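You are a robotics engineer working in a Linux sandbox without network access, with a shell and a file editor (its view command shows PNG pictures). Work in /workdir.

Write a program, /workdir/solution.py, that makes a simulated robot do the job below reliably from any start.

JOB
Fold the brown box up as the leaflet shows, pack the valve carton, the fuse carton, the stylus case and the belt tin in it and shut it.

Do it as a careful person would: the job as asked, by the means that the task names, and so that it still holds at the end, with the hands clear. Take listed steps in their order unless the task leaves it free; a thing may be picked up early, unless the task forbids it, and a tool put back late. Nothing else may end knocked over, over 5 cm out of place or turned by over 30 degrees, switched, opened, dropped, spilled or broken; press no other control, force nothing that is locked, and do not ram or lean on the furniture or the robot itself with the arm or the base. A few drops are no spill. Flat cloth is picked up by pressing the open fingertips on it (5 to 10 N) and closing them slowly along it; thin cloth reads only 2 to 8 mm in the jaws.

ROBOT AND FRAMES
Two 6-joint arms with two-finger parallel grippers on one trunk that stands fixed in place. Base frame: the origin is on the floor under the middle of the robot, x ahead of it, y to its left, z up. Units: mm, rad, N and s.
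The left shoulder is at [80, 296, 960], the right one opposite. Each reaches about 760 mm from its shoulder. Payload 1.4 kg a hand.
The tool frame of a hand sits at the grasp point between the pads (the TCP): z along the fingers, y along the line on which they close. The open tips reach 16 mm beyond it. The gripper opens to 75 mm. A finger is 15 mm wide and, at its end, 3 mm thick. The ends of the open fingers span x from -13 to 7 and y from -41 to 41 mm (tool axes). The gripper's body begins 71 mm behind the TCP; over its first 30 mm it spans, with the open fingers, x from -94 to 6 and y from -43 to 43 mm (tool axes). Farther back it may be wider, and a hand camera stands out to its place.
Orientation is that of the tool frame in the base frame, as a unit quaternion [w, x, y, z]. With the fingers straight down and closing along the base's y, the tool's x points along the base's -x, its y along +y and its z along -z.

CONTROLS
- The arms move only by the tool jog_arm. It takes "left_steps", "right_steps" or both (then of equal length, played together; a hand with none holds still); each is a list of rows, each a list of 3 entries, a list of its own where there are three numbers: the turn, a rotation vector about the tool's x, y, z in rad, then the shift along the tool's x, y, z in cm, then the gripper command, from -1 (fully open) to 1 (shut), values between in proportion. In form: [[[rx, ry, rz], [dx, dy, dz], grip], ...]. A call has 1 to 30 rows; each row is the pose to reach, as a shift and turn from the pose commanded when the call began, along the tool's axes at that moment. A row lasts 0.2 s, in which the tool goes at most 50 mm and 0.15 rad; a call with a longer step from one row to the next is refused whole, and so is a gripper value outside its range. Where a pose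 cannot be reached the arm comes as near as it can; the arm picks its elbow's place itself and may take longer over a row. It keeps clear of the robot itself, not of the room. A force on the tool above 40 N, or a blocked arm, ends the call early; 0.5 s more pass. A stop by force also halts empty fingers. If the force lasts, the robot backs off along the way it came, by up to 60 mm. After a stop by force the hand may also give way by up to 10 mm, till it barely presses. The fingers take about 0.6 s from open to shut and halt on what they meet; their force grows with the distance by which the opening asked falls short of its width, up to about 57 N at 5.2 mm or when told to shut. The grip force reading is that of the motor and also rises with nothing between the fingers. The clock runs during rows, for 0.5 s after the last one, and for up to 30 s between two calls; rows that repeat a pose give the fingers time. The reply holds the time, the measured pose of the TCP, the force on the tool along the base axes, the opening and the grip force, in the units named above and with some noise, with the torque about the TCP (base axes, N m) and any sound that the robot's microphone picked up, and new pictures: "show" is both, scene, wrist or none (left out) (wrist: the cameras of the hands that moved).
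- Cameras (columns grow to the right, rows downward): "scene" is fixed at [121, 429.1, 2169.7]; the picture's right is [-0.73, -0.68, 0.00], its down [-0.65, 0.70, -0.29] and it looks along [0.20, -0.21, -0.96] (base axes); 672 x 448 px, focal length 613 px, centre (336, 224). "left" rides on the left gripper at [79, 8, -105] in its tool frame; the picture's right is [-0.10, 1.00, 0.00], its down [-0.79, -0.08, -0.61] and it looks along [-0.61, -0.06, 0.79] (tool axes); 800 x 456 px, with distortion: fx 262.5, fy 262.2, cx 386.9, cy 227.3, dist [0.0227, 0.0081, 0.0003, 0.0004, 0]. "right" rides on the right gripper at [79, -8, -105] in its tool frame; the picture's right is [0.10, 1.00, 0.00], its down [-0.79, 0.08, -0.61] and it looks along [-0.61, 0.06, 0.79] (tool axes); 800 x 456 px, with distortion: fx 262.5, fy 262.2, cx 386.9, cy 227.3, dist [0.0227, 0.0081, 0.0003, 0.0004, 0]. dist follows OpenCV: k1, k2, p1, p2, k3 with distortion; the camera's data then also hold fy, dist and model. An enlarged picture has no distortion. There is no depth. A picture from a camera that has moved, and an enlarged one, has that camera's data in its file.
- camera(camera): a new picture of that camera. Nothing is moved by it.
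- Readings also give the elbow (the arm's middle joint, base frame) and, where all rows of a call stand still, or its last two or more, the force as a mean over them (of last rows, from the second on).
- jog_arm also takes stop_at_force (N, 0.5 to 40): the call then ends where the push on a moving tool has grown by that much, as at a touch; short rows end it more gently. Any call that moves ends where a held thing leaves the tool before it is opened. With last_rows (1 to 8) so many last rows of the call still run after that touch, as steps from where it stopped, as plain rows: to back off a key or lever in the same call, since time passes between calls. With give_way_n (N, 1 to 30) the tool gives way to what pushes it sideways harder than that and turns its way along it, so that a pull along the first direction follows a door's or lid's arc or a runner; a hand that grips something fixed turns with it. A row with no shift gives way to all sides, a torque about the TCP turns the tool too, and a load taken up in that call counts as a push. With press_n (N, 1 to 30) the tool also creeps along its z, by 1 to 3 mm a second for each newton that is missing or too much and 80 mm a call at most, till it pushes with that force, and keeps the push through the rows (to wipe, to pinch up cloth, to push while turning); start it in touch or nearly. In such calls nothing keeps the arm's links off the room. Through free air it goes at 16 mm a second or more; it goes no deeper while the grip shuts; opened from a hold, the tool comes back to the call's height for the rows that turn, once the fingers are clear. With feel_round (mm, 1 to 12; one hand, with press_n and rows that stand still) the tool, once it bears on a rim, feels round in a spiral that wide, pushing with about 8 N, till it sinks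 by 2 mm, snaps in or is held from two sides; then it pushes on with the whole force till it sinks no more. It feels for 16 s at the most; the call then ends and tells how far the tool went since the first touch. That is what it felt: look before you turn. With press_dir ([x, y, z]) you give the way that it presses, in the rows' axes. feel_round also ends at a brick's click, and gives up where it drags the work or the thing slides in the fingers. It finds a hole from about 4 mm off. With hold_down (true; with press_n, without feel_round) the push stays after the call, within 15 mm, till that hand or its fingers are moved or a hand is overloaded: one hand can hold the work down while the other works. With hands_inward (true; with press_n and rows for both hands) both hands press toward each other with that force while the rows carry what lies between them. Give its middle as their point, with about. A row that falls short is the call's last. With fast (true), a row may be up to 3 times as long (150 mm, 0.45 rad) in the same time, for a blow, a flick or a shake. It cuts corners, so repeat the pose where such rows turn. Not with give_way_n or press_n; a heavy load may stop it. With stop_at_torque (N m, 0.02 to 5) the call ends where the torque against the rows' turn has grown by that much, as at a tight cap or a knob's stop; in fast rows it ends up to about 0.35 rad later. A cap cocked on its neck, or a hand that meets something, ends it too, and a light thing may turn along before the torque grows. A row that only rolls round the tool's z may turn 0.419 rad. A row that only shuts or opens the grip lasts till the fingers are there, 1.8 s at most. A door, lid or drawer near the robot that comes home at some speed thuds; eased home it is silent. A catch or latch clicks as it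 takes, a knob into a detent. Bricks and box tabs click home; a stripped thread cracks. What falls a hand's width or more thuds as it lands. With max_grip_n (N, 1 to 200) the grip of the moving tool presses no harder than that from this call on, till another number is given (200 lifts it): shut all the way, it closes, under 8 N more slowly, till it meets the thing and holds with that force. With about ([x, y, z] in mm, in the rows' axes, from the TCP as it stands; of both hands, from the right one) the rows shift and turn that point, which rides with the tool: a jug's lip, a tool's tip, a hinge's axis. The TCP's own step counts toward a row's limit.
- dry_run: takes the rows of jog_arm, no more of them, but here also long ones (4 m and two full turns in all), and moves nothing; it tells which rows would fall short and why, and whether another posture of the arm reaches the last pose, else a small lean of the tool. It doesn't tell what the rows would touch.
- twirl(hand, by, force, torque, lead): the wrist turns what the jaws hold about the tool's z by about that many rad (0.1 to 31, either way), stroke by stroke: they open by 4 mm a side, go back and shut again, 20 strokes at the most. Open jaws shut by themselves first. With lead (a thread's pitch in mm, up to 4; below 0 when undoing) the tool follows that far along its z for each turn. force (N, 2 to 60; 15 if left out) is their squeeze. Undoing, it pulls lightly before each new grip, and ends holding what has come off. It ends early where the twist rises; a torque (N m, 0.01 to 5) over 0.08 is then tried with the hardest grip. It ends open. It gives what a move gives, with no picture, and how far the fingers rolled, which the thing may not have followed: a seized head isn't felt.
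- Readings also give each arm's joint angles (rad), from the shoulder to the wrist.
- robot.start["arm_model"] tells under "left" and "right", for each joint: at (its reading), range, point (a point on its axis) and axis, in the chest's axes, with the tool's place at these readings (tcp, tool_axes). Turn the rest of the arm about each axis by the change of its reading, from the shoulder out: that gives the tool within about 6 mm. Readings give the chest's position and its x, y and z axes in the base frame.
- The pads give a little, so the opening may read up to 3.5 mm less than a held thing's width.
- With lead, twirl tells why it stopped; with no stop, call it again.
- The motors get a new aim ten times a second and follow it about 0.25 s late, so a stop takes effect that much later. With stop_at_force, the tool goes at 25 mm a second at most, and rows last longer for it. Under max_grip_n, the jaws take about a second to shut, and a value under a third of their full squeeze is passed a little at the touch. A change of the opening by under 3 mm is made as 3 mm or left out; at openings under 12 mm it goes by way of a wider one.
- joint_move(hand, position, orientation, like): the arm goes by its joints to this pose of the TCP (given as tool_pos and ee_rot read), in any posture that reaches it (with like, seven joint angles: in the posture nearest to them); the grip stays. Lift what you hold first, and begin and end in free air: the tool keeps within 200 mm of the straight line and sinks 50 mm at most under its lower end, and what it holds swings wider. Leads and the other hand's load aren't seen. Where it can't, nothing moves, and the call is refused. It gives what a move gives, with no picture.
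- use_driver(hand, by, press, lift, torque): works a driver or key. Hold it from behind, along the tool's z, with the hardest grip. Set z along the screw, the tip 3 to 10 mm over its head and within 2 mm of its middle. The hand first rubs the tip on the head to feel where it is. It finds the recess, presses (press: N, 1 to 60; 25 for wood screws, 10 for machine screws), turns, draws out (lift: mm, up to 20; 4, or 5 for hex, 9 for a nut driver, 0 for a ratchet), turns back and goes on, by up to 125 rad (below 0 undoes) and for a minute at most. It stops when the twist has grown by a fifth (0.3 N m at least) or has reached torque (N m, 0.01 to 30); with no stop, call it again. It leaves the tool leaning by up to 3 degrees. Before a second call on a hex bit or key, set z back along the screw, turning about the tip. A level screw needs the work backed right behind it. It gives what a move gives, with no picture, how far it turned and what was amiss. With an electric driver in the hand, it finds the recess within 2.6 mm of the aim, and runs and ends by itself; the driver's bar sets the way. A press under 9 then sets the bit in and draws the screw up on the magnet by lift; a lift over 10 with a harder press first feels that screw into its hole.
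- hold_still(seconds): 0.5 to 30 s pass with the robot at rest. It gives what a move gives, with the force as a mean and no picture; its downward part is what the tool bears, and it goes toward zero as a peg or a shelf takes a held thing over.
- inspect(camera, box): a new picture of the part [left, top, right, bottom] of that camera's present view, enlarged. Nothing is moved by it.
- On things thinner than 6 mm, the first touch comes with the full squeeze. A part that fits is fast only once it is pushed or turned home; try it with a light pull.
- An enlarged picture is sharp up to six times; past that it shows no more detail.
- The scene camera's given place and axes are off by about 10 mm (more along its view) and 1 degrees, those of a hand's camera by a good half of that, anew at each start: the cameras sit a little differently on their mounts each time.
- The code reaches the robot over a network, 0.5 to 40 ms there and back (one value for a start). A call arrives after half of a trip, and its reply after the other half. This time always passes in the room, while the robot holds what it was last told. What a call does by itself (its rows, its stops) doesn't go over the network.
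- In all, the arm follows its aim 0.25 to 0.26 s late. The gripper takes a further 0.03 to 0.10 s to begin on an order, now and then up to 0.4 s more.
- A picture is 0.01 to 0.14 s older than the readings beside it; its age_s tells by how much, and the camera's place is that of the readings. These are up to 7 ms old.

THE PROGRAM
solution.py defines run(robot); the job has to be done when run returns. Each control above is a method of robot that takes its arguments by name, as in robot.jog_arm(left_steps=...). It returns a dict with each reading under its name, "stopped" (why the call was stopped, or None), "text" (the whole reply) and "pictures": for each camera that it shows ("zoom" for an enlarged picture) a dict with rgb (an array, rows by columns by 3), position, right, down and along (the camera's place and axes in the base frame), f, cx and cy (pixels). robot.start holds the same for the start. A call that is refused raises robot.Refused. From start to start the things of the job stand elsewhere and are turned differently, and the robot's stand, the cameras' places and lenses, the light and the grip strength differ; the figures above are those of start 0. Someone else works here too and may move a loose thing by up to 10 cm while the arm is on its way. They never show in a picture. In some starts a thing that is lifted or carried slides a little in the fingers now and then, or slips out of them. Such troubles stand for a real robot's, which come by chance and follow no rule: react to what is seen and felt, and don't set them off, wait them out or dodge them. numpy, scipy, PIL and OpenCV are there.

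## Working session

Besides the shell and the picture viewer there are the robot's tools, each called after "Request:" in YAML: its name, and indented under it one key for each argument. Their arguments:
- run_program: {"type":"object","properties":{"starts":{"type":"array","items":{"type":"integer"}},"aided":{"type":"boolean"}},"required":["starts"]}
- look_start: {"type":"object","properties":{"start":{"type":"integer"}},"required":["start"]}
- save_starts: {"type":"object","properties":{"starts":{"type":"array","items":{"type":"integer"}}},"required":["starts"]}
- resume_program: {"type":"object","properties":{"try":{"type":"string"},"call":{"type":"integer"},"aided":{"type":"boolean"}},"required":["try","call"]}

Start 0 reads:
time: 0.0
left_tool_pos: [378.4, 227.5, 951.2]
left_ee_rot: [0.01, 0.0, 1.0, 0.001]
left_contact_force: [0.7, -0.5, 0.0]
left_torque: [-0.02, 0.02, -0.01]
left_finger_gap: 75.0
left_gripper_force: 0.0
left_joint angles: [0.199, 0.361, 0.0, 1.508, 1.255, 1.576, 0.199]
left_elbow: [170.9, 278.0, 1207.2]
right_tool_pos: [289.8, -423.1, 952.1]
right_ee_rot: [-0.003, 0.003, 1.0, -0.007]
right_contact_force: [0.4, 0.9, -0.3]
right_torque: [-0.01, -0.01, 0.0]
right_finger_gap: 75.0
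right_gripper_force: 0.0
right_joint angles: [-0.415, 0.113, 0.0, 1.819, 1.21, 1.585, -0.41]
right_elbow: [105.0, -319.9, 1221.9]
chest position: [-0.2, 0.0, 959.7]
chest axes: [[1.0, 0.0, 0.0], [0.0, 1.0, 0.0], [0.0, 0.0, 1.0]]
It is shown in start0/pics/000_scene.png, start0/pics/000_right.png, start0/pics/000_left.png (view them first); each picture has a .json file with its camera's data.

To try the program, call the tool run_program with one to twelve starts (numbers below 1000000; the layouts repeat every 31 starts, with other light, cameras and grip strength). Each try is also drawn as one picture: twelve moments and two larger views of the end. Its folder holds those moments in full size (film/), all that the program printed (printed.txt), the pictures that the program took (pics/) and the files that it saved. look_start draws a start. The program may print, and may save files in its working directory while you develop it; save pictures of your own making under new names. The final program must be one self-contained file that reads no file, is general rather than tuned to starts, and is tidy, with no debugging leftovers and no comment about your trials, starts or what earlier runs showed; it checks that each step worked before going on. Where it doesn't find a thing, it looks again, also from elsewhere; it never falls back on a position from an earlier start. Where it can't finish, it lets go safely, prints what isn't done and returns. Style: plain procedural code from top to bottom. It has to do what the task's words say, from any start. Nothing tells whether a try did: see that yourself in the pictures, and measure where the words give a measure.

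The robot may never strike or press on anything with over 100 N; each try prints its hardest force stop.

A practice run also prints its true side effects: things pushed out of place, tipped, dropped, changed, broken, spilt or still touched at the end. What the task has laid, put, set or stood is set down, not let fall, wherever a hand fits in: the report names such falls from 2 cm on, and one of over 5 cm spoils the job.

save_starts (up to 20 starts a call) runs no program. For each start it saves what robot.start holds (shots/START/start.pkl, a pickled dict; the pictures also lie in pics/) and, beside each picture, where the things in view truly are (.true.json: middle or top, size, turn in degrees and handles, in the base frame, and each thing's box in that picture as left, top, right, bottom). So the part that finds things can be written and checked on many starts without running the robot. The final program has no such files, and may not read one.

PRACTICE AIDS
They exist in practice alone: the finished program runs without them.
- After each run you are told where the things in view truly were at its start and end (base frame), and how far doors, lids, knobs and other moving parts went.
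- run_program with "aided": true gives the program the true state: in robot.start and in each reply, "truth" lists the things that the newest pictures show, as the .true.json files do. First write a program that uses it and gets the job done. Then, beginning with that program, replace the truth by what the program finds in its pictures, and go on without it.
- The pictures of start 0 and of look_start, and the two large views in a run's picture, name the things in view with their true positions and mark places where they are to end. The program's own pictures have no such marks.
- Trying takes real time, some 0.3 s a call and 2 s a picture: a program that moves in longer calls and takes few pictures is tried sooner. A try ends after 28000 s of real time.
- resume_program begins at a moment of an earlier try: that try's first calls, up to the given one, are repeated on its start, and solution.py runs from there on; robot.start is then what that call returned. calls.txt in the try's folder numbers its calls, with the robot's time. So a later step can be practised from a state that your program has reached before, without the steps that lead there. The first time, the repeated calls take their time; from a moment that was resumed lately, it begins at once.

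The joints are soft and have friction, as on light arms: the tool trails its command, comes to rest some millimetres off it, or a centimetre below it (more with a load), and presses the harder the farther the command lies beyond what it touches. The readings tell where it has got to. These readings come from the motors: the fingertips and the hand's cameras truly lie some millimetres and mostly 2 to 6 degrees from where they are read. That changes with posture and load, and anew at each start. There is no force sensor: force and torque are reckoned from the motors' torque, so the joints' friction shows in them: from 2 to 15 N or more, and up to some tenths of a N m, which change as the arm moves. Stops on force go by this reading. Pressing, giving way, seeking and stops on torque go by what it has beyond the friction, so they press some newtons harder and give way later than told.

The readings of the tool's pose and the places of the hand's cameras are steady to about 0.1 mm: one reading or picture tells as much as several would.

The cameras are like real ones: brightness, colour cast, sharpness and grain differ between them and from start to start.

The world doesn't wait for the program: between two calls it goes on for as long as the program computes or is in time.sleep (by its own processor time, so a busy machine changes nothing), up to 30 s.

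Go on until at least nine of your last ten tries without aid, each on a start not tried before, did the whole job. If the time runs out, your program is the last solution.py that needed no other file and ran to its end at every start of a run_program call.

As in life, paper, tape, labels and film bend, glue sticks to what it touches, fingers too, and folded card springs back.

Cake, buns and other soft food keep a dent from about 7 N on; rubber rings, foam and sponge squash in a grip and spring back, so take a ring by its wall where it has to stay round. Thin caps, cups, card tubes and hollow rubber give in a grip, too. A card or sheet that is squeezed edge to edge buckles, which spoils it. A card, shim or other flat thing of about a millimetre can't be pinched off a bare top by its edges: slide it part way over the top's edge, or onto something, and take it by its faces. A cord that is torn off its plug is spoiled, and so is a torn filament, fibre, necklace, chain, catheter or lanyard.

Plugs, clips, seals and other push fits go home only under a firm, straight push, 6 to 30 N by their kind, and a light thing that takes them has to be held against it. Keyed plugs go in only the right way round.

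```bash
cd /workdir; ls -laR . | head -100; nproc; free -g; python3 -c "import sys,cv2,numpy,scipy;print(sys.version,cv2.__version__,numpy.__version__,scipy.__version__)"
```

```text
.:
total 16
drwxr-xr-x  4 agent agent 4096 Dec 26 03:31 .
drwxr-xr-x 22 root  root  4096 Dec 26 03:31 ..
drwxr-xr-x  2 agent agent 4096 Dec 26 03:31 pics
drwxr-xr-x  3 agent agent 4096 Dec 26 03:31 start0

./pics:
total 8
drwxr-xr-x 2 agent agent 4096 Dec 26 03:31 .
drwxr-xr-x 4 agent agent 4096 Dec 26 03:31 ..

./start0:
total 12
drwxr-xr-x 3 agent agent 4096 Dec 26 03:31 .
drwxr-xr-x 4 agent agent 4096 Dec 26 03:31 ..
drwxr-xr-x 2 agent agent 4096 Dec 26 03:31 pics

./start0/pics:
total 1380
drwxr-xr-x 2 agent agent   4096 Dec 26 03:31 .
drwxr-xr-x 3 agent agent   4096 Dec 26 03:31 ..
-rw-r--r-- 1 agent agent    272 Jan  1  1970 000_left.json
-rw-r--r-- 1 agent agent 497661 Jan  1  1970 000_left.png
-rw-r--r-- 1 agent agent    275 Jan  1  1970 000_right.json
-rw-r--r-- 1 agent agent 426321 Jan  1  1970 000_right.png
-rw-r--r-- 1 agent agent    196 Jan  1  1970 000_scene.json
-rw-r--r-- 1 agent agent 462480 Jan  1  1970 000_scene.png
2
               total        used        free      shared  buff/cache   available
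Mem:               3           0           3           0           0           3
Swap:              0           0           0
3.13.15 (main, Aug  5 2026, 12:25:43) [GCC 15.3.0] 4.12.0 2.3.5 1.16.1
```

View /workdir/start0/pics/000_scene.png

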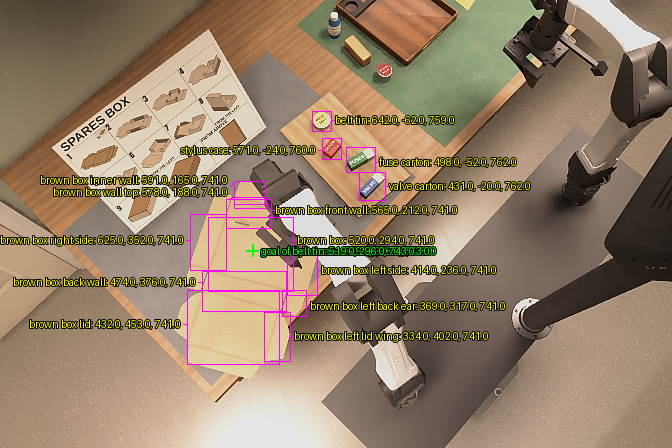

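View /workdir/start0/pics/000_right.png

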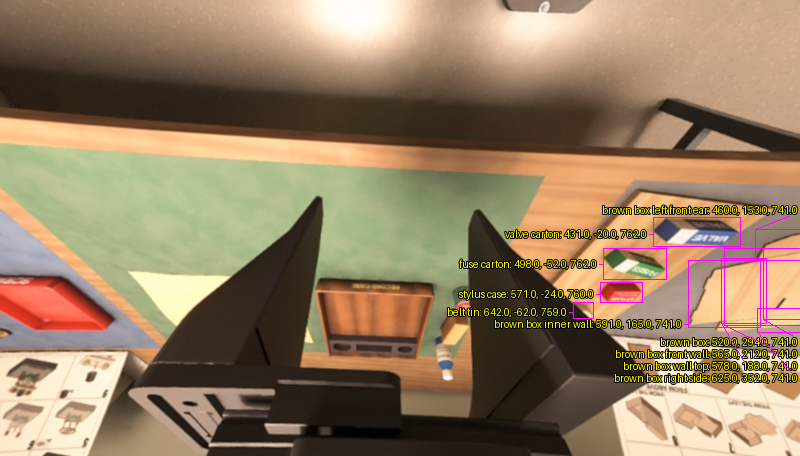

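View /workdir/start0/pics/000_left.png

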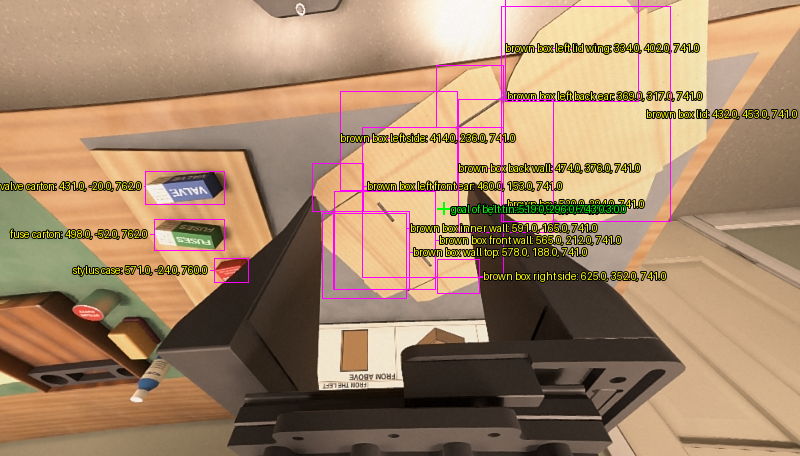

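Request:
save_starts:
  starts: [0,1,2,3,4,5,6,7,8,9,10,11]

```text
shots/0: start.pkl, pics/000_scene.true.json, pics/000_right.true.json, pics/000_left.true.json
shots/1: start.pkl, pics/000_scene.true.json, pics/000_right.true.json, pics/000_left.true.json
shots/2: start.pkl, pics/000_scene.true.json, pics/000_right.true.json, pics/000_left.true.json
shots/3: start.pkl, pics/000_scene.true.json, pics/000_right.true.json, pics/000_left.true.json
shots/4: start.pkl, pics/000_scene.true.json, pics/000_right.true.json, pics/000_left.true.json
shots/5: start.pkl, pics/000_scene.true.json, pics/000_right.true.json, pics/000_left.true.json
shots/6: start.pkl, pics/000_scene.true.json, pics/000_right.true.json, pics/000_left.true.json
shots/7: start.pkl, pics/000_scene.true.json, pics/000_right.true.json, pics/000_left.true.json
shots/8: start.pkl, pics/000_scene.true.json, pics/000_right.true.json, pics/000_left.true.json
shots/9: start.pkl, pics/000_scene.true.json, pics/000_right.true.json, pics/000_left.true.json
shots/10: start.pkl, pics/000_scene.true.json, pics/000_right.true.json, pics/000_left.true.json
shots/11: start.pkl, pics/000_scene.true.json, pics/000_right.true.json, pics/000_left.true.json
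```

```bash
cd /workdir; cat start0/pics/*.json; ls -R shots | head -40
```

```text
{"position": [297.7, 234.7, 1054.6], "right": [0.097, 0.9953, 0.0027], "down": [0.7753, -0.0774, 0.6268], "along": [0.624, -0.0587, -0.7791], "f": 262.5, "cx": 386.9, "cy": 227.3, "fy": 262.2, "dist": [0.0227, 0.0081, 0.0003, 0.0004, 0], "model": "radial", "age_s": 0.116}{"position": [210.6, -430.0, 1056.7], "right": [-0.0922, 0.9956, -0.0128], "down": [0.7907, 0.0811, 0.6069], "along": [0.6053, 0.0458, -0.7947], "f": 262.5, "cx": 386.9, "cy": 227.3, "fy": 262.2, "dist": [0.0227, 0.0081, 0.0003, 0.0004, 0], "model": "radial", "age_s": 0.103}{"position": [121.0, 429.1, 2169.7], "right": [-0.7323, -0.681, 0.0], "down": [-0.6516, 0.7007, -0.2906], "along": [0.1979, -0.2128, -0.9569], "f": 613.2, "cx": 336.0, "cy": 224.0, "age_s": 0.124}shots:
0
1
10
11
2
3
4
5
6
7
8
9

shots/0:
pics
start.pkl

shots/0/pics:
000_left.json
000_left.png
000_left.true.json
000_right.json
000_right.png
000_right.true.json
000_scene.json
000_scene.png
000_scene.true.json

shots/1:
pics
start.pkl

shots/1/pics:
000_left.json
000_left.png
000_left.true.json
000_right.json
000_right.png
000_right.true.json
```

```bash
cd /workdir; cat shots/0/pics/000_scene.true.json; python3 -c "
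import pickle,pprint
s=pickle.load(open('shots/0/start.pkl','rb'))
for k,v in s.items():
    if k=='pictures':
        for c,p in v.items(): print(c,{a:(b.shape if a=='rgb' else b) for a,b in p.items()})
    else: print(k); pprint.pprint(v,width=200)
"
```

```text
{"time_s": 0.0, "things": [{"name": "brown box", "centre": [520.0, 294.0, 741.0], "size": [193.0, 138.0, 3.0], "yaw": 29.0, "tilt": 0, "foot_top_z": [740.0, 743.0], "box": [208, 217, 293, 291]}, {"name": "valve carton", "centre": [431.0, -20.0, 762.0], "size": [68.0, 24.0, 24.0], "yaw": -90.0, "tilt": 0, "foot_top_z": [750.0, 774.0], "box": [359, 172, 385, 200]}, {"name": "brown box inside", "top": [519.0, 296.0, 743.0], "size": [166.0, 101.0], "yaw": 29.0}, {"name": "fuse carton", "centre": [498.0, -52.0, 762.0], "size": [68.0, 24.0, 24.0], "yaw": -105.0, "tilt": 0, "foot_top_z": [750.0, 774.0], "box": [346, 147, 375, 172]}, {"name": "stylus case", "centre": [571.0, -24.0, 760.0], "size": [42.0, 30.0, 20.0], "yaw": -84.0, "tilt": 0, "foot_top_z": [750.0, 770.0], "box": [322, 138, 341, 159]}, {"name": "belt tin", "centre": [642.0, -62.0, 759.0], "size": [47.0, 47.0, 19.0], "yaw": -96.0, "tilt": 0, "foot_top_z": [750.0, 769.0], "box": [312, 111, 331, 131]}, {"name": "brown box left side", "centre": [414.0, 236.0, 741.0], "moves": "turns", "axis": [-0.48, 0.88, 0.0], "pivot": [435.0, 247.0, 741.0], "now": 0.0, "shut_open": [90.0, 0.0], "box": [287, 248, 317, 295]}, {"name": "brown box left back ear", "centre": [369.0, 317.0, 741.0], "handles": [[368.0, 339.0, 741.0]], "moves": "turns", "axis": [0.88, 0.48, 0.0], "pivot": [382.0, 293.0, 741.0], "now": 0.0, "shut_open": [90.0, 0.0], "box": [282, 290, 306, 316]}, {"name": "brown box left front ear", "centre": [460.0, 153.0, 741.0], "handles": [[480.0, 137.0, 741.0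]], "moves": "turns", "axis": [-0.88, -0.48, 0.0], "pivot": [445.0, 178.0, 741.0], "now": -0.0, "shut_open": [90.0, 0.0]}, {"name": "brown box back wall", "centre": [474.0, 376.0, 741.0], "moves": "turns", "axis": [0.88, 0.48, 0.0], "pivot": [486.0, 354.0, 741.0], "now": -0.0, "shut_open": [90.0, 0.0], "box": [202, 271, 286, 311]}, {"name": "brown box left lid wing", "centre": [334.0, 402.0, 741.0], "handles": [[316.0, 405.0, 741.0]], "moves": "turns", "axis": [-0.48, 0.88, 0.0], "pivot": [351.0, 408.0, 741.0], "now": 0.0, "shut_open": [90.0, 0.0], "box": [264, 312, 290, 361]}, {"name": "brown box front wall", "centre": [565.0, 212.0, 741.0], "moves": "turns", "axis": [-0.88, -0.48, 0.0], "pivot": [553.0, 234.0, 741.0], "now": -0.0, "shut_open": [90.0, 0.0], "box": [226, 199, 271, 228]}, {"name": "brown box wall top", "centre": [578.0, 188.0, 741.0], "moves": "turns", "axis": [-0.88, -0.48, 0.0], "pivot": [576.0, 192.0, 741.0], "now": -0.0, "shut_open": [90.0, 0.0], "box": [234, 197, 266, 208]}, {"name": "brown box inner wall", "centre": [591.0, 165.0, 741.0], "handles": [[599.0, 151.0, 741.0]], "moves": "turns", "axis": [-0.88, -0.48, 0.0], "pivot": [579.0, 186.0, 741.0], "now": -0.0, "shut_open": [90.0, 0.0], "box": [234, 181, 265, 204]}, {"name": "brown box lid", "centre": [432.0, 453.0, 741.0], "moves": "turns", "axis": [0.88, 0.48, 0.0], "pivot": [463.0, 396.0, 741.0], "now": -0.0, "shut_open": [90.0, 0.0], "box": [187, 290, 279, 364]}, {"name": "brown box right side", "centre": [625.0, 352.0, 741.0], "moves": "turns", "axis": [0.48, -0.88, 0.0], "pivot": [604.0, 341.0, 741.0], "now": 0.0, "shut_open": [90.0, 0.0], "box": [190, 214, 226, 270]}]}stopped
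None
text
('time: 0.0\n'
 'left_tool_pos: [378.4, 227.5, 951.2]\n'
 'left_ee_rot: [0.01, 0.0, 1.0, 0.001]\n'
 'left_contact_force: [0.7, -0.5, 0.0]\n'
 'left_torque: [-0.02, 0.02, -0.01]\n'
 'left_finger_gap: 75.0\n'
 'left_gripper_force: 0.0\n'
 'left_joint angles: [0.199, 0.361, 0.0, 1.508, 1.255, 1.576, 0.199]\n'
 'left_elbow: [170.9, 278.0, 1207.2]\n'
 'right_tool_pos: [289.8, -423.1, 952.1]\n'
 'right_ee_rot: [-0.003, 0.003, 1.0, -0.007]\n'
 'right_contact_force: [0.4, 0.9, -0.3]\n'
 'right_torque: [-0.01, -0.01, 0.0]\n'
 'right_finger_gap: 75.0\n'
 'right_gripper_force: 0.0\n'
 'right_joint angles: [-0.415, 0.113, 0.0, 1.819, 1.21, 1.585, -0.41]\n'
 'right_elbow: [105.0, -319.9, 1221.9]\n'
 'chest position: [-0.2, 0.0, 959.7]\n'
 'chest axes: [[1.0, 0.0, 0.0], [0.0, 1.0, 0.0], [0.0, 0.0, 1.0]]')
time
0.0
left_tool_pos
[378.4, 227.5, 951.2]
left_ee_rot
[0.01, 0.0, 1.0, 0.001]
left_contact_force
[0.7, -0.5, 0.0]
left_torque
[-0.02, 0.02, -0.01]
left_finger_gap
75.0
left_gripper_force
0.0
left_joint angles
[0.199, 0.361, 0.0, 1.508, 1.255, 1.576, 0.199]
left_elbow
[170.9, 278.0, 1207.2]
right_tool_pos
[289.8, -423.1, 952.1]
right_ee_rot
[-0.003, 0.003, 1.0, -0.007]
right_contact_force
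[0.4, 0.9, -0.3]
right_torque
[-0.01, -0.01, 0.0]
right_finger_gap
75.0
right_gripper_force
0.0
right_joint angles
[-0.415, 0.113, 0.0, 1.819, 1.21, 1.585, -0.41]
right_elbow
[105.0, -319.9, 1221.9]
chest position
[-0.2, 0.0, 959.7]
chest axes
[[1.0, 0.0, 0.0], [0.0, 1.0, 0.0], [0.0, 0.0, 1.0]]
scene {'position': array([ 121. ,  429.1, 2169.7]), 'right': array([-0.7323, -0.681 ,  0.    ]), 'down': array([-0.6516,  0.7007, -0.2906]), 'along': array([ 0.1979, -0.2128, -0.9569]), 'f': 613.2, 'cx': 336.0, 'cy': 224.0, 'age_s': 0.124, 'rgb': (448, 672, 3)}
right {'position': array([ 210.6, -430. , 1056.7]), 'right': array([-0.0922,  0.9956, -0.0128]), 'down': array([0.7907, 0.0811, 0.6069]), 'along': array([ 0.6053,  0.0458, -0.7947]), 'f': 262.5, 'cx': 386.9, 'cy': 227.3, 'fy': 262.2, 'dist': array([0.0227, 0.0081, 0.0003, 0.0004, 0.    ]), 'model': 'radial', 'age_s': 0.103, 'rgb': (456, 800, 3)}
left {'position': array([ 297.7,  234.7, 1054.6]), 'right': array([0.097 , 0.9953, 0.0027]), 'down': array([ 0.7753, -0.0774,  0.6268]), 'along': array([ 0.624 , -0.0587, -0.7791]), 'f': 262.5, 'cx': 386.9, 'cy': 227.3, 'fy': 262.2, 'dist': array([0.0227, 0.0081, 0.0003, 0.0004, 0.    ]), 'model': 'radial', 'age_s': 0.116, 'rgb': (456, 800, 3)}
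arm_model
{'left': {'at': [0.19914, 0.36111, 0.0, 1.50814, 1.25437, 1.57533, 0.19984],
          'axis': [[0.0, 0.0, -1.0], [0.1978, 0.9802, 0.0], [0.0, 0.0, 0.0], [0.1978, 0.9802, 0.0], [0.1978, 0.9802, 0.0], [0.9801, -0.1978, 0.0179], [-0.0185, -0.0009, 0.9998]],
          'point': [[60.0, 300.0, -40.9], [79.6, 296.0, 0.0], [79.6, 296.0, 0.0], [171.0, 277.6, 247.0], [417.9, 227.7, 232.3], [457.9, 219.7, 159.0], [419.8, 227.5, 123.0]],
          'range': [[-2.58309, 3.01942], [-1.53589, 2.05949], [0.0, 0.0], [0.03491, 3.05433], [-1.53589, 1.53589], [0.03491, 3.10669], [-2.05949, 2.05949]],
          'slides': [False, False, False, False, False, False, False],
          'tcp': [378.3, 227.6, -8.8],
          'tool_axes': [[-0.9998, -0.0007, -0.0185], [-0.0007, 1.0, 0.0009], [0.0185, 0.0009, -0.9998]]},
 'right': {'at': [-0.41539, 0.11275, 0.0, 1.81863, 1.21004, 1.58511, -0.4105],
           'axis': [[0.0, 0.0, 1.0], [0.4035, 0.915, 0.0], [0.0, 0.0, 0.0], [0.4035, 0.915, 0.0], [0.4035, 0.915, 0.0], [-0.915, 0.4035, -0.0002], [-0.0056, -0.0131, -0.9999]],
           'point': [[60.0, -300.0, -40.9], [78.3, -308.0, 0.0], [78.3, -308.0, 0.0], [105.5, -320.0, 262.3], [334.6, -421.1, 232.0], [370.7, -437.0, 158.0], [334.4, -421.6, 122.7]],
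           'range': [[-2.58309, 3.01942], [-1.53589, 2.05949], [0.0, 0.0], [0.03491, 3.05433], [-1.53589, 1.53589], [0.03491, 3.10669], [-2.05949, 2.05949]],
           'slides': [False, False, False, False, False, False, False],
           'tcp': [289.7, -423.1, -8.0],
           'tool_axes': [[-1.0, 0.0049, 0.0055], [0.0048, 0.9999, -0.0131], [-0.0056, -0.0131, -0.9999]]}}
```

```bash
cd /workdir; python3 -c "
from PIL import Image
for j in range(2):
  im=Image.new('RGB',(672*2,448*3))
  for i in range(6):
    im.paste(Image.open(f'shots/{i+6*j}/pics/000_scene.png'),((i%2)*672,(i//2)*448))
  im.save(f'pics/mont{j}.png')
"
```

```text
(no output)
```

View /workdir/pics/mont0.png

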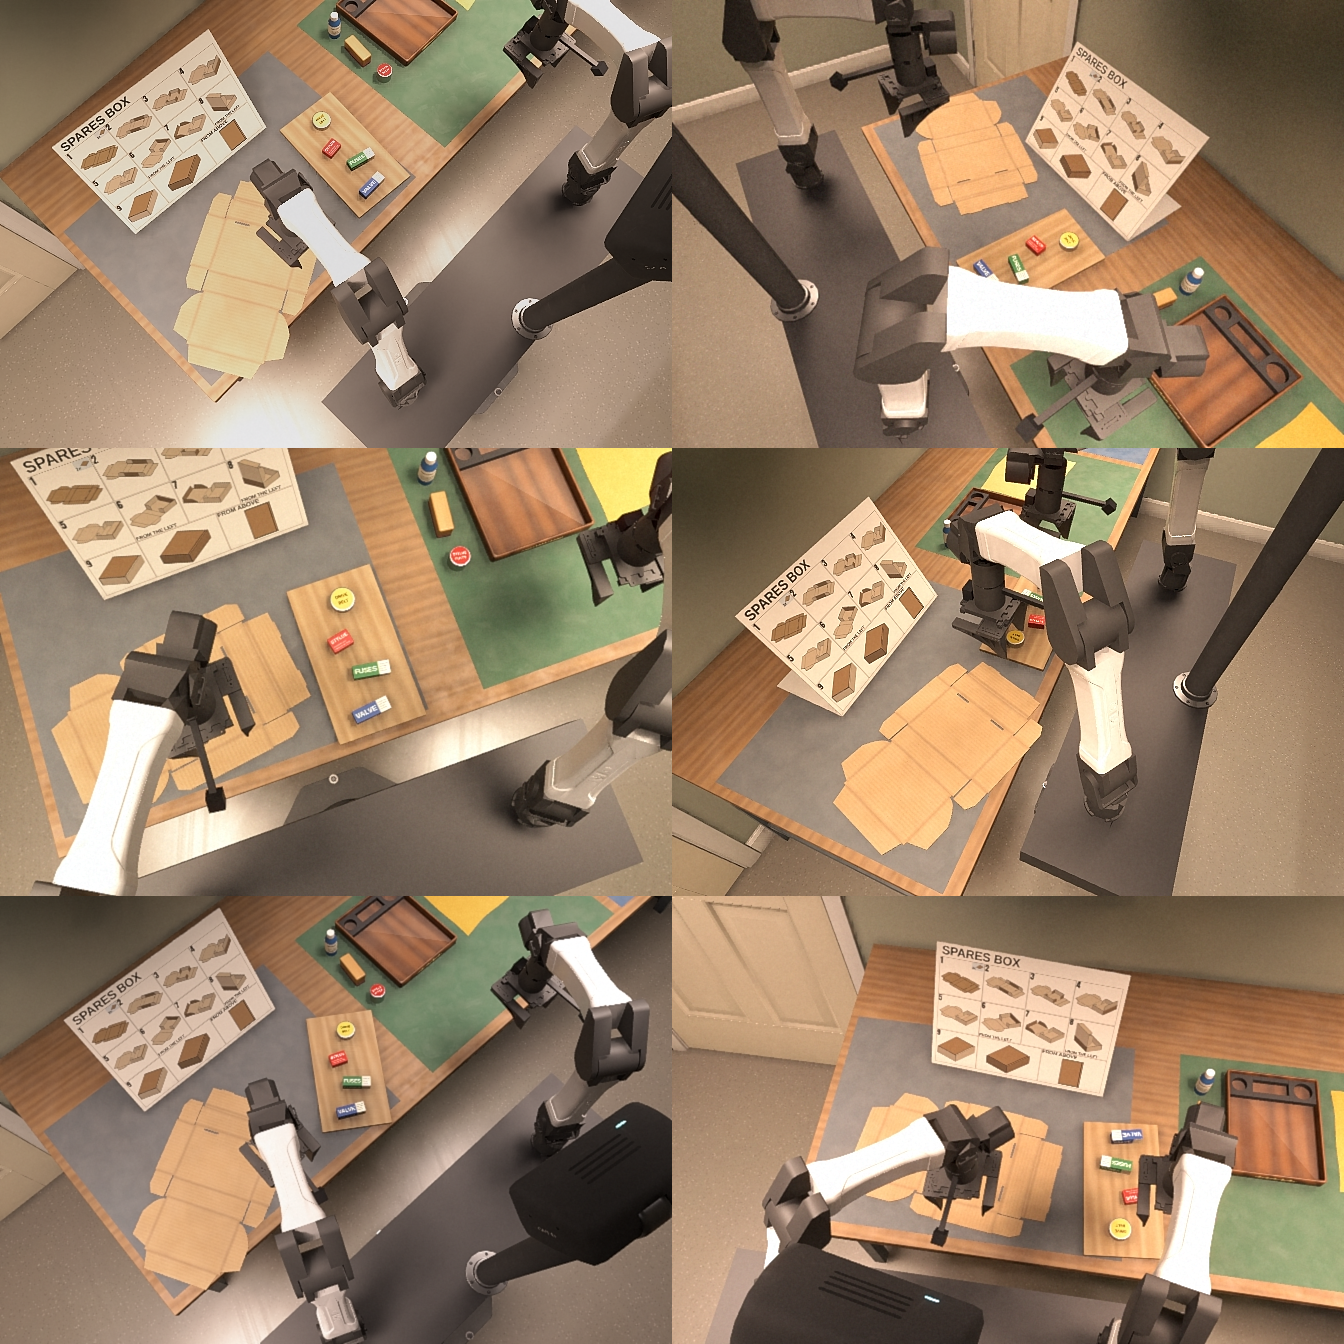

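View /workdir/pics/mont1.png

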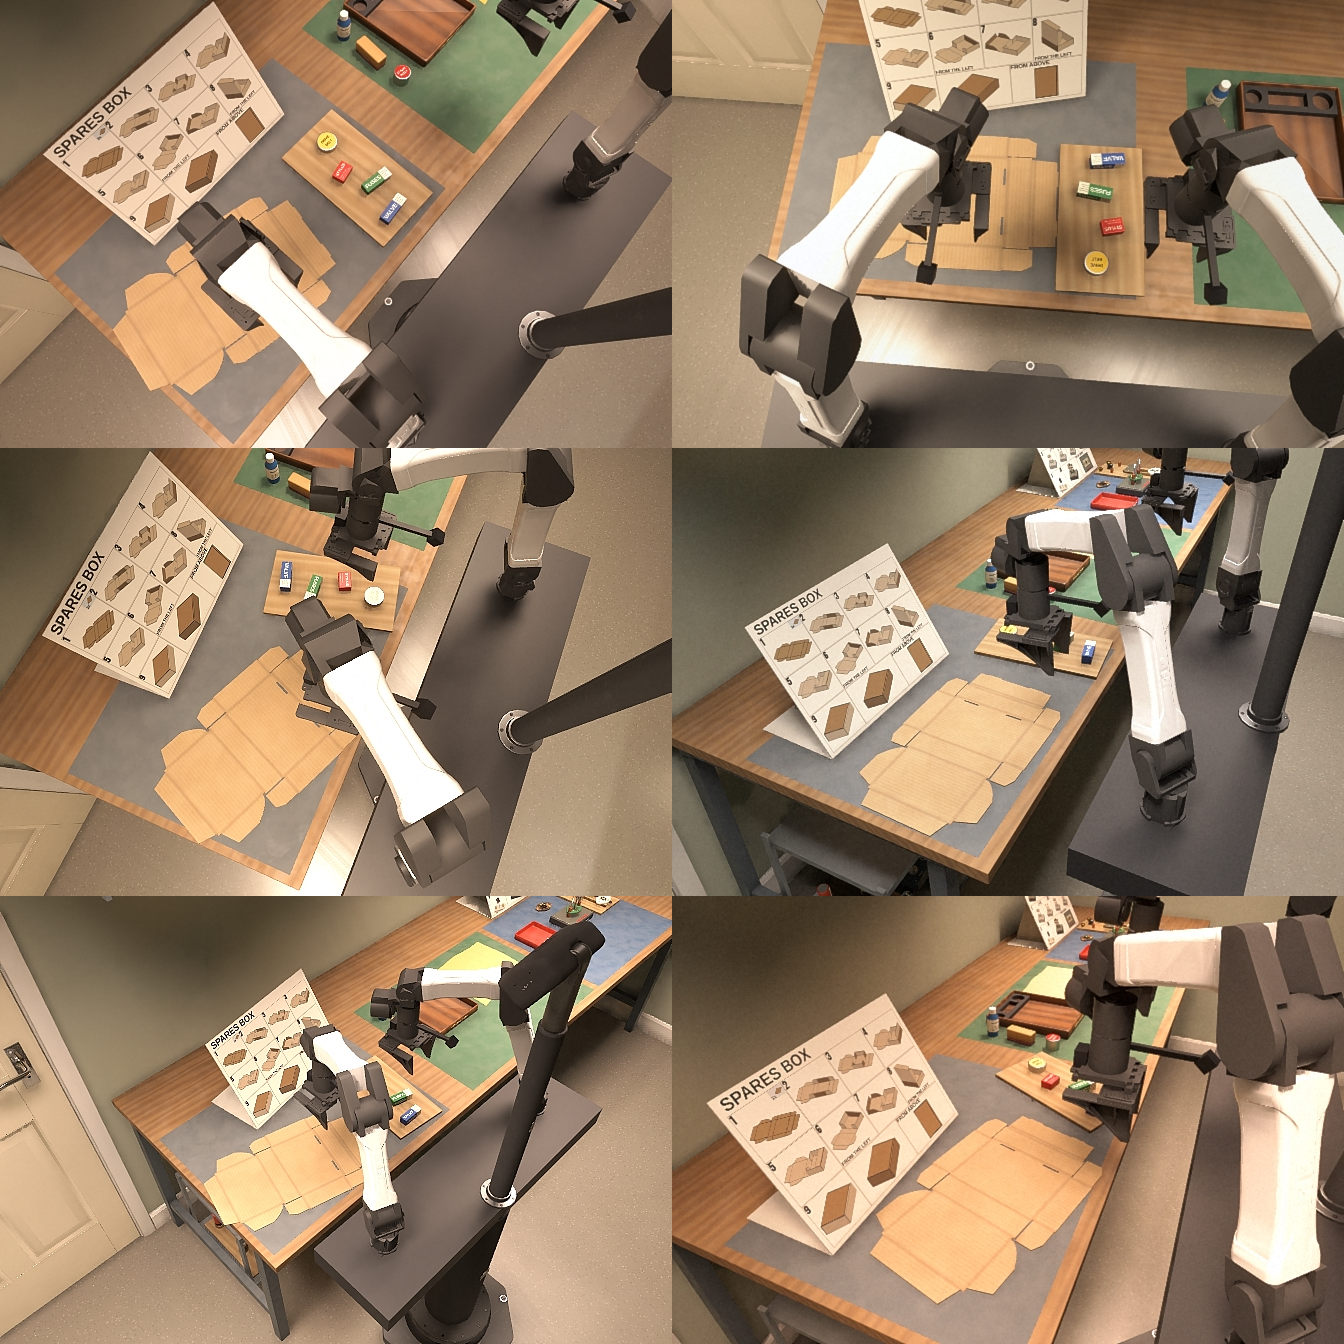

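Request:
save_starts:
  starts: [12,13,14,15,16,17,18,19,20,21,22,23,24,25,26,27,28,29,30]

```text
shots/12: start.pkl, pics/000_scene.true.json, pics/000_right.true.json, pics/000_left.true.json
shots/13: start.pkl, pics/000_scene.true.json, pics/000_right.true.json, pics/000_left.true.json
shots/14: start.pkl, pics/000_scene.true.json, pics/000_right.true.json, pics/000_left.true.json
shots/15: start.pkl, pics/000_scene.true.json, pics/000_right.true.json, pics/000_left.true.json
shots/16: start.pkl, pics/000_scene.true.json, pics/000_right.true.json, pics/000_left.true.json
shots/17: start.pkl, pics/000_scene.true.json, pics/000_right.true.json, pics/000_left.true.json
shots/18: start.pkl, pics/000_scene.true.json, pics/000_right.true.json, pics/000_left.true.json
shots/19: start.pkl, pics/000_scene.true.json, pics/000_right.true.json, pics/000_left.true.json
shots/20: start.pkl, pics/000_scene.true.json, pics/000_right.true.json, pics/000_left.true.json
shots/21: start.pkl, pics/000_scene.true.json, pics/000_right.true.json, pics/000_left.true.json
shots/22: start.pkl, pics/000_scene.true.json, pics/000_right.true.json, pics/000_left.true.json
shots/23: start.pkl, pics/000_scene.true.json, pics/000_right.true.json, pics/000_left.true.json
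shots/24: start.pkl, pics/000_scene.true.json, pics/000_right.true.json, pics/000_left.true.json
shots/25: start.pkl, pics/000_scene.true.json, pics/000_right.true.json, pics/000_left.true.json
shots/26: start.pkl, pics/000_scene.true.json, pics/000_right.true.json, pics/000_left.true.json
shots/27: start.pkl, pics/000_scene.true.json, pics/000_right.true.json, pics/000_left.true.json
shots/28: start.pkl, pics/000_scene.true.json, pics/000_right.true.json, pics/000_left.true.json
shots/29: start.pkl, pics/000_scene.true.json, pics/000_right.true.json, pics/000_left.true.json
shots/30: start.pkl, pics/000_scene.true.json, pics/000_right.true.json, pics/000_left.true.json
```

```bash
cd /workdir; cat > tools_truth.py <<'E'
import json,pickle,numpy as np
def truth(s):
    T={}
    for c in ('scene','left','right'):
        for t in json.load(open(f'/workdir/shots/{s}/pics/000_{c}.true.json'))['things']:
            T.setdefault(t['name'],t)
    return T
if __name__=='__main__':
  for s in range(31):
    T=truth(s); st=pickle.load(open(f'shots/{s}/start.pkl','rb'))
    b=T.get('brown box',{})
    print(s,b.get('centre'),b.get('size'),b.get('yaw'),[ (n[:2],T[n]['centre'],T[n]['yaw']) for n in ('valve carton','fuse carton','stylus case','belt tin') if n in T], st['chest position'], np.round(st['scene']['position']))
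E
python3 tools_truth.py
```

```text
Traceback (most recent call last):
  File "/workdir/tools_truth.py", line 12, in <module>
    print(s,b.get('centre'),b.get('size'),b.get('yaw'),[ (n[:2],T[n]['centre'],T[n]['yaw']) for n in ('valve carton','fuse carton','stylus case','belt tin') if n in T], st['chest position'], np.round(st['scene']['position']))
                                                                                                                                                                                                        ~~^^^^^^^^^
KeyError: 'scene'
```

```bash
cd /workdir; cat > solution.py <<'E'
import numpy as np
from PIL import Image
def run(robot):
    print(robot.start.keys())
    for t in robot.start.get('truth',[]): print(t)
    r=robot.inspect(camera='scene',box=[255,35,465,215])
    print(r['text']); print(r.keys()); print({k:v for k,v in r['pictures']['zoom'].items() if k!='rgb'})
    for x in (258,355):
        for y in (60,125):
            r=robot.inspect(camera='scene',box=[x,y,x+108,y+72])
E
```

```text
(no output)
```

Request:
run_program:
  starts: [5]
  aided: true

```text
start 5: the program ran to its end; ended at 0 s after 5 calls; force stops 0; side effects: none; picture: runs/003_start5/film.png
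truly, at the start (base frame, mm): brown box middle [442.0, 9.0, 741.0], turned -7.0 degrees; valve carton middle [548.0, -310.0, 762.0], turned 101.0 degrees; brown box inside top [442.0, 10.0, 743.0], turned -7.0 degrees; fuse carton middle [476.0, -291.0, 762.0], turned 86.0 degrees; stylus case middle [409.0, -332.0, 760.0], turned 107.0 degrees; belt tin middle [332.0, -309.0, 759.0], turned 95.0 degrees; brown box left side middle [322.0, 23.0, 741.0], turned to 0.0 degrees (shut 90.0, open 0.0); brown box left front ear middle [311.0, -72.0, 741.0], turned to -0.0 degrees (shut 90.0, open 0.0); brown box left back ear middle [333.0, 115.0, 741.0], turned to 0.0 degrees (shut 90.0, open 0.0); brown box front wall middle [431.0, -84.0, 741.0], turned to -0.0 degrees (shut 90.0, open 0.0); brown box wall top middle [428.0, -111.0, 741.0], turned to -0.0 degrees (shut 90.0, open 0.0); brown box back wall middle [452.0, 101.0, 741.0], turned to -0.0 degrees (shut 90.0, open 0.0); brown box inner wall middle [424.0, -138.0, 741.0], turned to -0.0 degrees (shut 90.0, open 0.0); brown box left lid wing middle [354.0, 204.0, 741.0], turned to 0.0 degrees (shut 90.0, open 0.0); order board middle [433.0, -310.0, 745.0], turned 95.0 degrees; brown box lid middle [463.0, 189.0, 741.0], turned to -0.0 degrees (shut 90.0, open 0.0)
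truly, at the end (base frame, mm): brown box middle [442.0, 9.0, 741.0], turned -7.0 degrees; valve carton middle [548.0, -310.0, 762.0], turned 101.0 degrees; brown box inside top [442.0, 10.0, 743.0], turned -7.0 degrees; fuse carton middle [476.0, -291.0, 762.0], turned 86.0 degrees; stylus case middle [409.0, -332.0, 760.0], turned 107.0 degrees; belt tin middle [332.0, -309.0, 759.0], turned 95.0 degrees; brown box left side middle [322.0, 23.0, 741.0], turned to 0.0 degrees (shut 90.0, open 0.0); brown box left front ear middle [311.0, -72.0, 741.0], turned to -0.0 degrees (shut 90.0, open 0.0); brown box left back ear middle [333.0, 115.0, 741.0], turned to 0.0 degrees (shut 90.0, open 0.0); brown box front wall middle [431.0, -84.0, 741.0], turned to -0.0 degrees (shut 90.0, open 0.0); brown box wall top middle [428.0, -111.0, 741.0], turned to -0.0 degrees (shut 90.0, open 0.0); brown box back wall middle [452.0, 101.0, 741.0], turned to -0.0 degrees (shut 90.0, open 0.0); brown box inner wall middle [424.0, -138.0, 741.0], turned to -0.0 degrees (shut 90.0, open 0.0); brown box left lid wing middle [354.0, 204.0, 741.0], turned to 0.0 degrees (shut 90.0, open 0.0); order board middle [433.0, -310.0, 745.0], turned 95.0 degrees; brown box lid middle [463.0, 189.0, 741.0], turned to -0.0 degrees (shut 90.0, open 0.0)
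truly, parts that move: brown box left side turns from 90 (shut) to 0 (open) degrees: 0 at the start, 0 to 0 on the way, 0 at the end; brown box left front ear turns from 90 (shut) to 0 (open) degrees: -0 at the start, -0 to -0 on the way, -0 at the end; brown box left back ear turns from 90 (shut) to 0 (open) degrees: 0 at the start, 0 to 0 on the way, 0 at the end; brown box front wall turns from 90 (shut) to 0 (open) degrees: -0 at the start, -0 to -0 on the way, -0 at the end; brown box wall top turns from 90 (shut) to 0 (open) degrees: -0 at the start, -0 to -0 on the way, -0 at the end; brown box back wall turns from 90 (shut) to 0 (open) degrees: -0 at the start, -0 to -0 on the way, -0 at the end; brown box inner wall turns from 90 (shut) to 0 (open) degrees: -0 at the start, -0 to -0 on the way, -0 at the end; brown box left lid wing turns from 90 (shut) to 0 (open) degrees: 0 at the start, 0 to 0 on the way, 0 at the end
aw': 107.0, 'tilt': 0, 'foot_top_z': [750.0, 770.0]}
{'name': 'belt tin', 'centre': [332.0, -309.0, 759.0], 'size': [47.0, 47.0, 19.0], 'yaw': 95.0, 'tilt': 0, 'foot_top_z': [750.0, 769.0]}
{'name': 'brown box left side', 'centre': [322.0, 23.0, 741.0], 'moves': 'turns', 'axis': [0.12, 0.99, 0.0], 'pivot': [346.0, 20.0, 741.0], 'now': 0.0, 'shut_open': [90.0, 0.0]}
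{'name': 'brown box left front ear', 'centre': [311.0, -72.0, 741.0], 'handles': [[318.0, -95.0, 741.0]], 'moves': 'turns', 'axis': [-0.99, 0.12, 0.0], 'pivot': [314.0, -42.0, 741.0], 'now': -0.0, 'shut_open': [90.0, 0.0]}
{'name': 'brown box left back ear', 'centre': [333.0, 115.0, 741.0], 'handles': [[345.0, 134.0, 741.0]], 'moves': 'turns', 'axis': [0.99, -0.12, 0.0], 'pivot': [329.0, 88.0, 741.0], 'now': 0.0, 'shut_open': [90.0, 0.0]}
{'name': 'brown box front wall', 'centre': [431.0, -84.0, 741.0], 'moves': 'turns', 'axis': [-0.99, 0.12, 0.0], 'pivot': [434.0, -60.0, 741.0], 'now': -0.0, 'shut_open': [90.0, 0.0]}
{'name': 'brown box wall top', 'centre': [428.0, -111.0, 741.0], 'moves': 'turns', 'axis': [-0.99, 0.12, 0.0], 'pivot': [428.0, -108.0, 741.0], 'now': -0.0, 'shut_open': [90.0, 0.0]}
{'name': 'brown box back wall', 'centre': [452.0, 101.0, 741.0], 'moves': 'turns', 'axis': [0.99, -0.12, 0.0], 'pivot': [450.0, 77.0, 741.0], 'now': -0.0, 'shut_open': [90.0, 0.0]}
{'name': 'brown box inner wall', 'centre': [424.0, -138.0, 741.0], 'handles': [[423.0, -153.0, 741.0]], 'moves': 'turns', 'axis': [-0.99, 0.12, 0.0], 'pivot': [427.0, -114.0, 741.0], 'now': -0.0, 'shut_open': [90.0, 0.0]}
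{'name': 'brown box left lid wing', 'centre': [354.0, 204.0, 741.0], 'handles': [[341.0, 217.0, 741.0]], 'moves': 'turns', 'axis': [0.12, 0.99, 0.0], 'pivot': [371.0, 199.0, 741.0], 'now': 0.0, 'shut_open': [90.0, 0.0]}
{'name': 'order board', 'centre': [433.0, -310.0, 745.0], 'size': [170.0, 310.0, 10.0], 'yaw': 95.0, 'tilt': 0, 'foot_top_z': [740.0, 750.0]}
{'name': 'brown box lid', 'centre': [463.0, 189.0, 741.0], 'moves': 'turns', 'axis': [0.99, -0.12, 0.0], 'pivot': [455.0, 125.0, 741.0], 'now': -0.0, 'shut_open': [90.0, 0.0]}
2.49 times; it has an f, cx and cy of its own
dict_keys(['stopped', 'text', '2.49 times; it has an f, cx and cy of its own', 'truth', 'pictures'])
{'position': array([ -53.3, -129.1, 2022.9]), 'right': array([ 0.1334, -0.9911,  0.    ]), 'down': array([-0.8979, -0.1209, -0.4232]), 'along': array([ 0.4194,  0.0565, -0.906 ]), 'f': 1531.7, 'cx': 276.3, 'cy': 470.4, 'age_s': 0.048}
```

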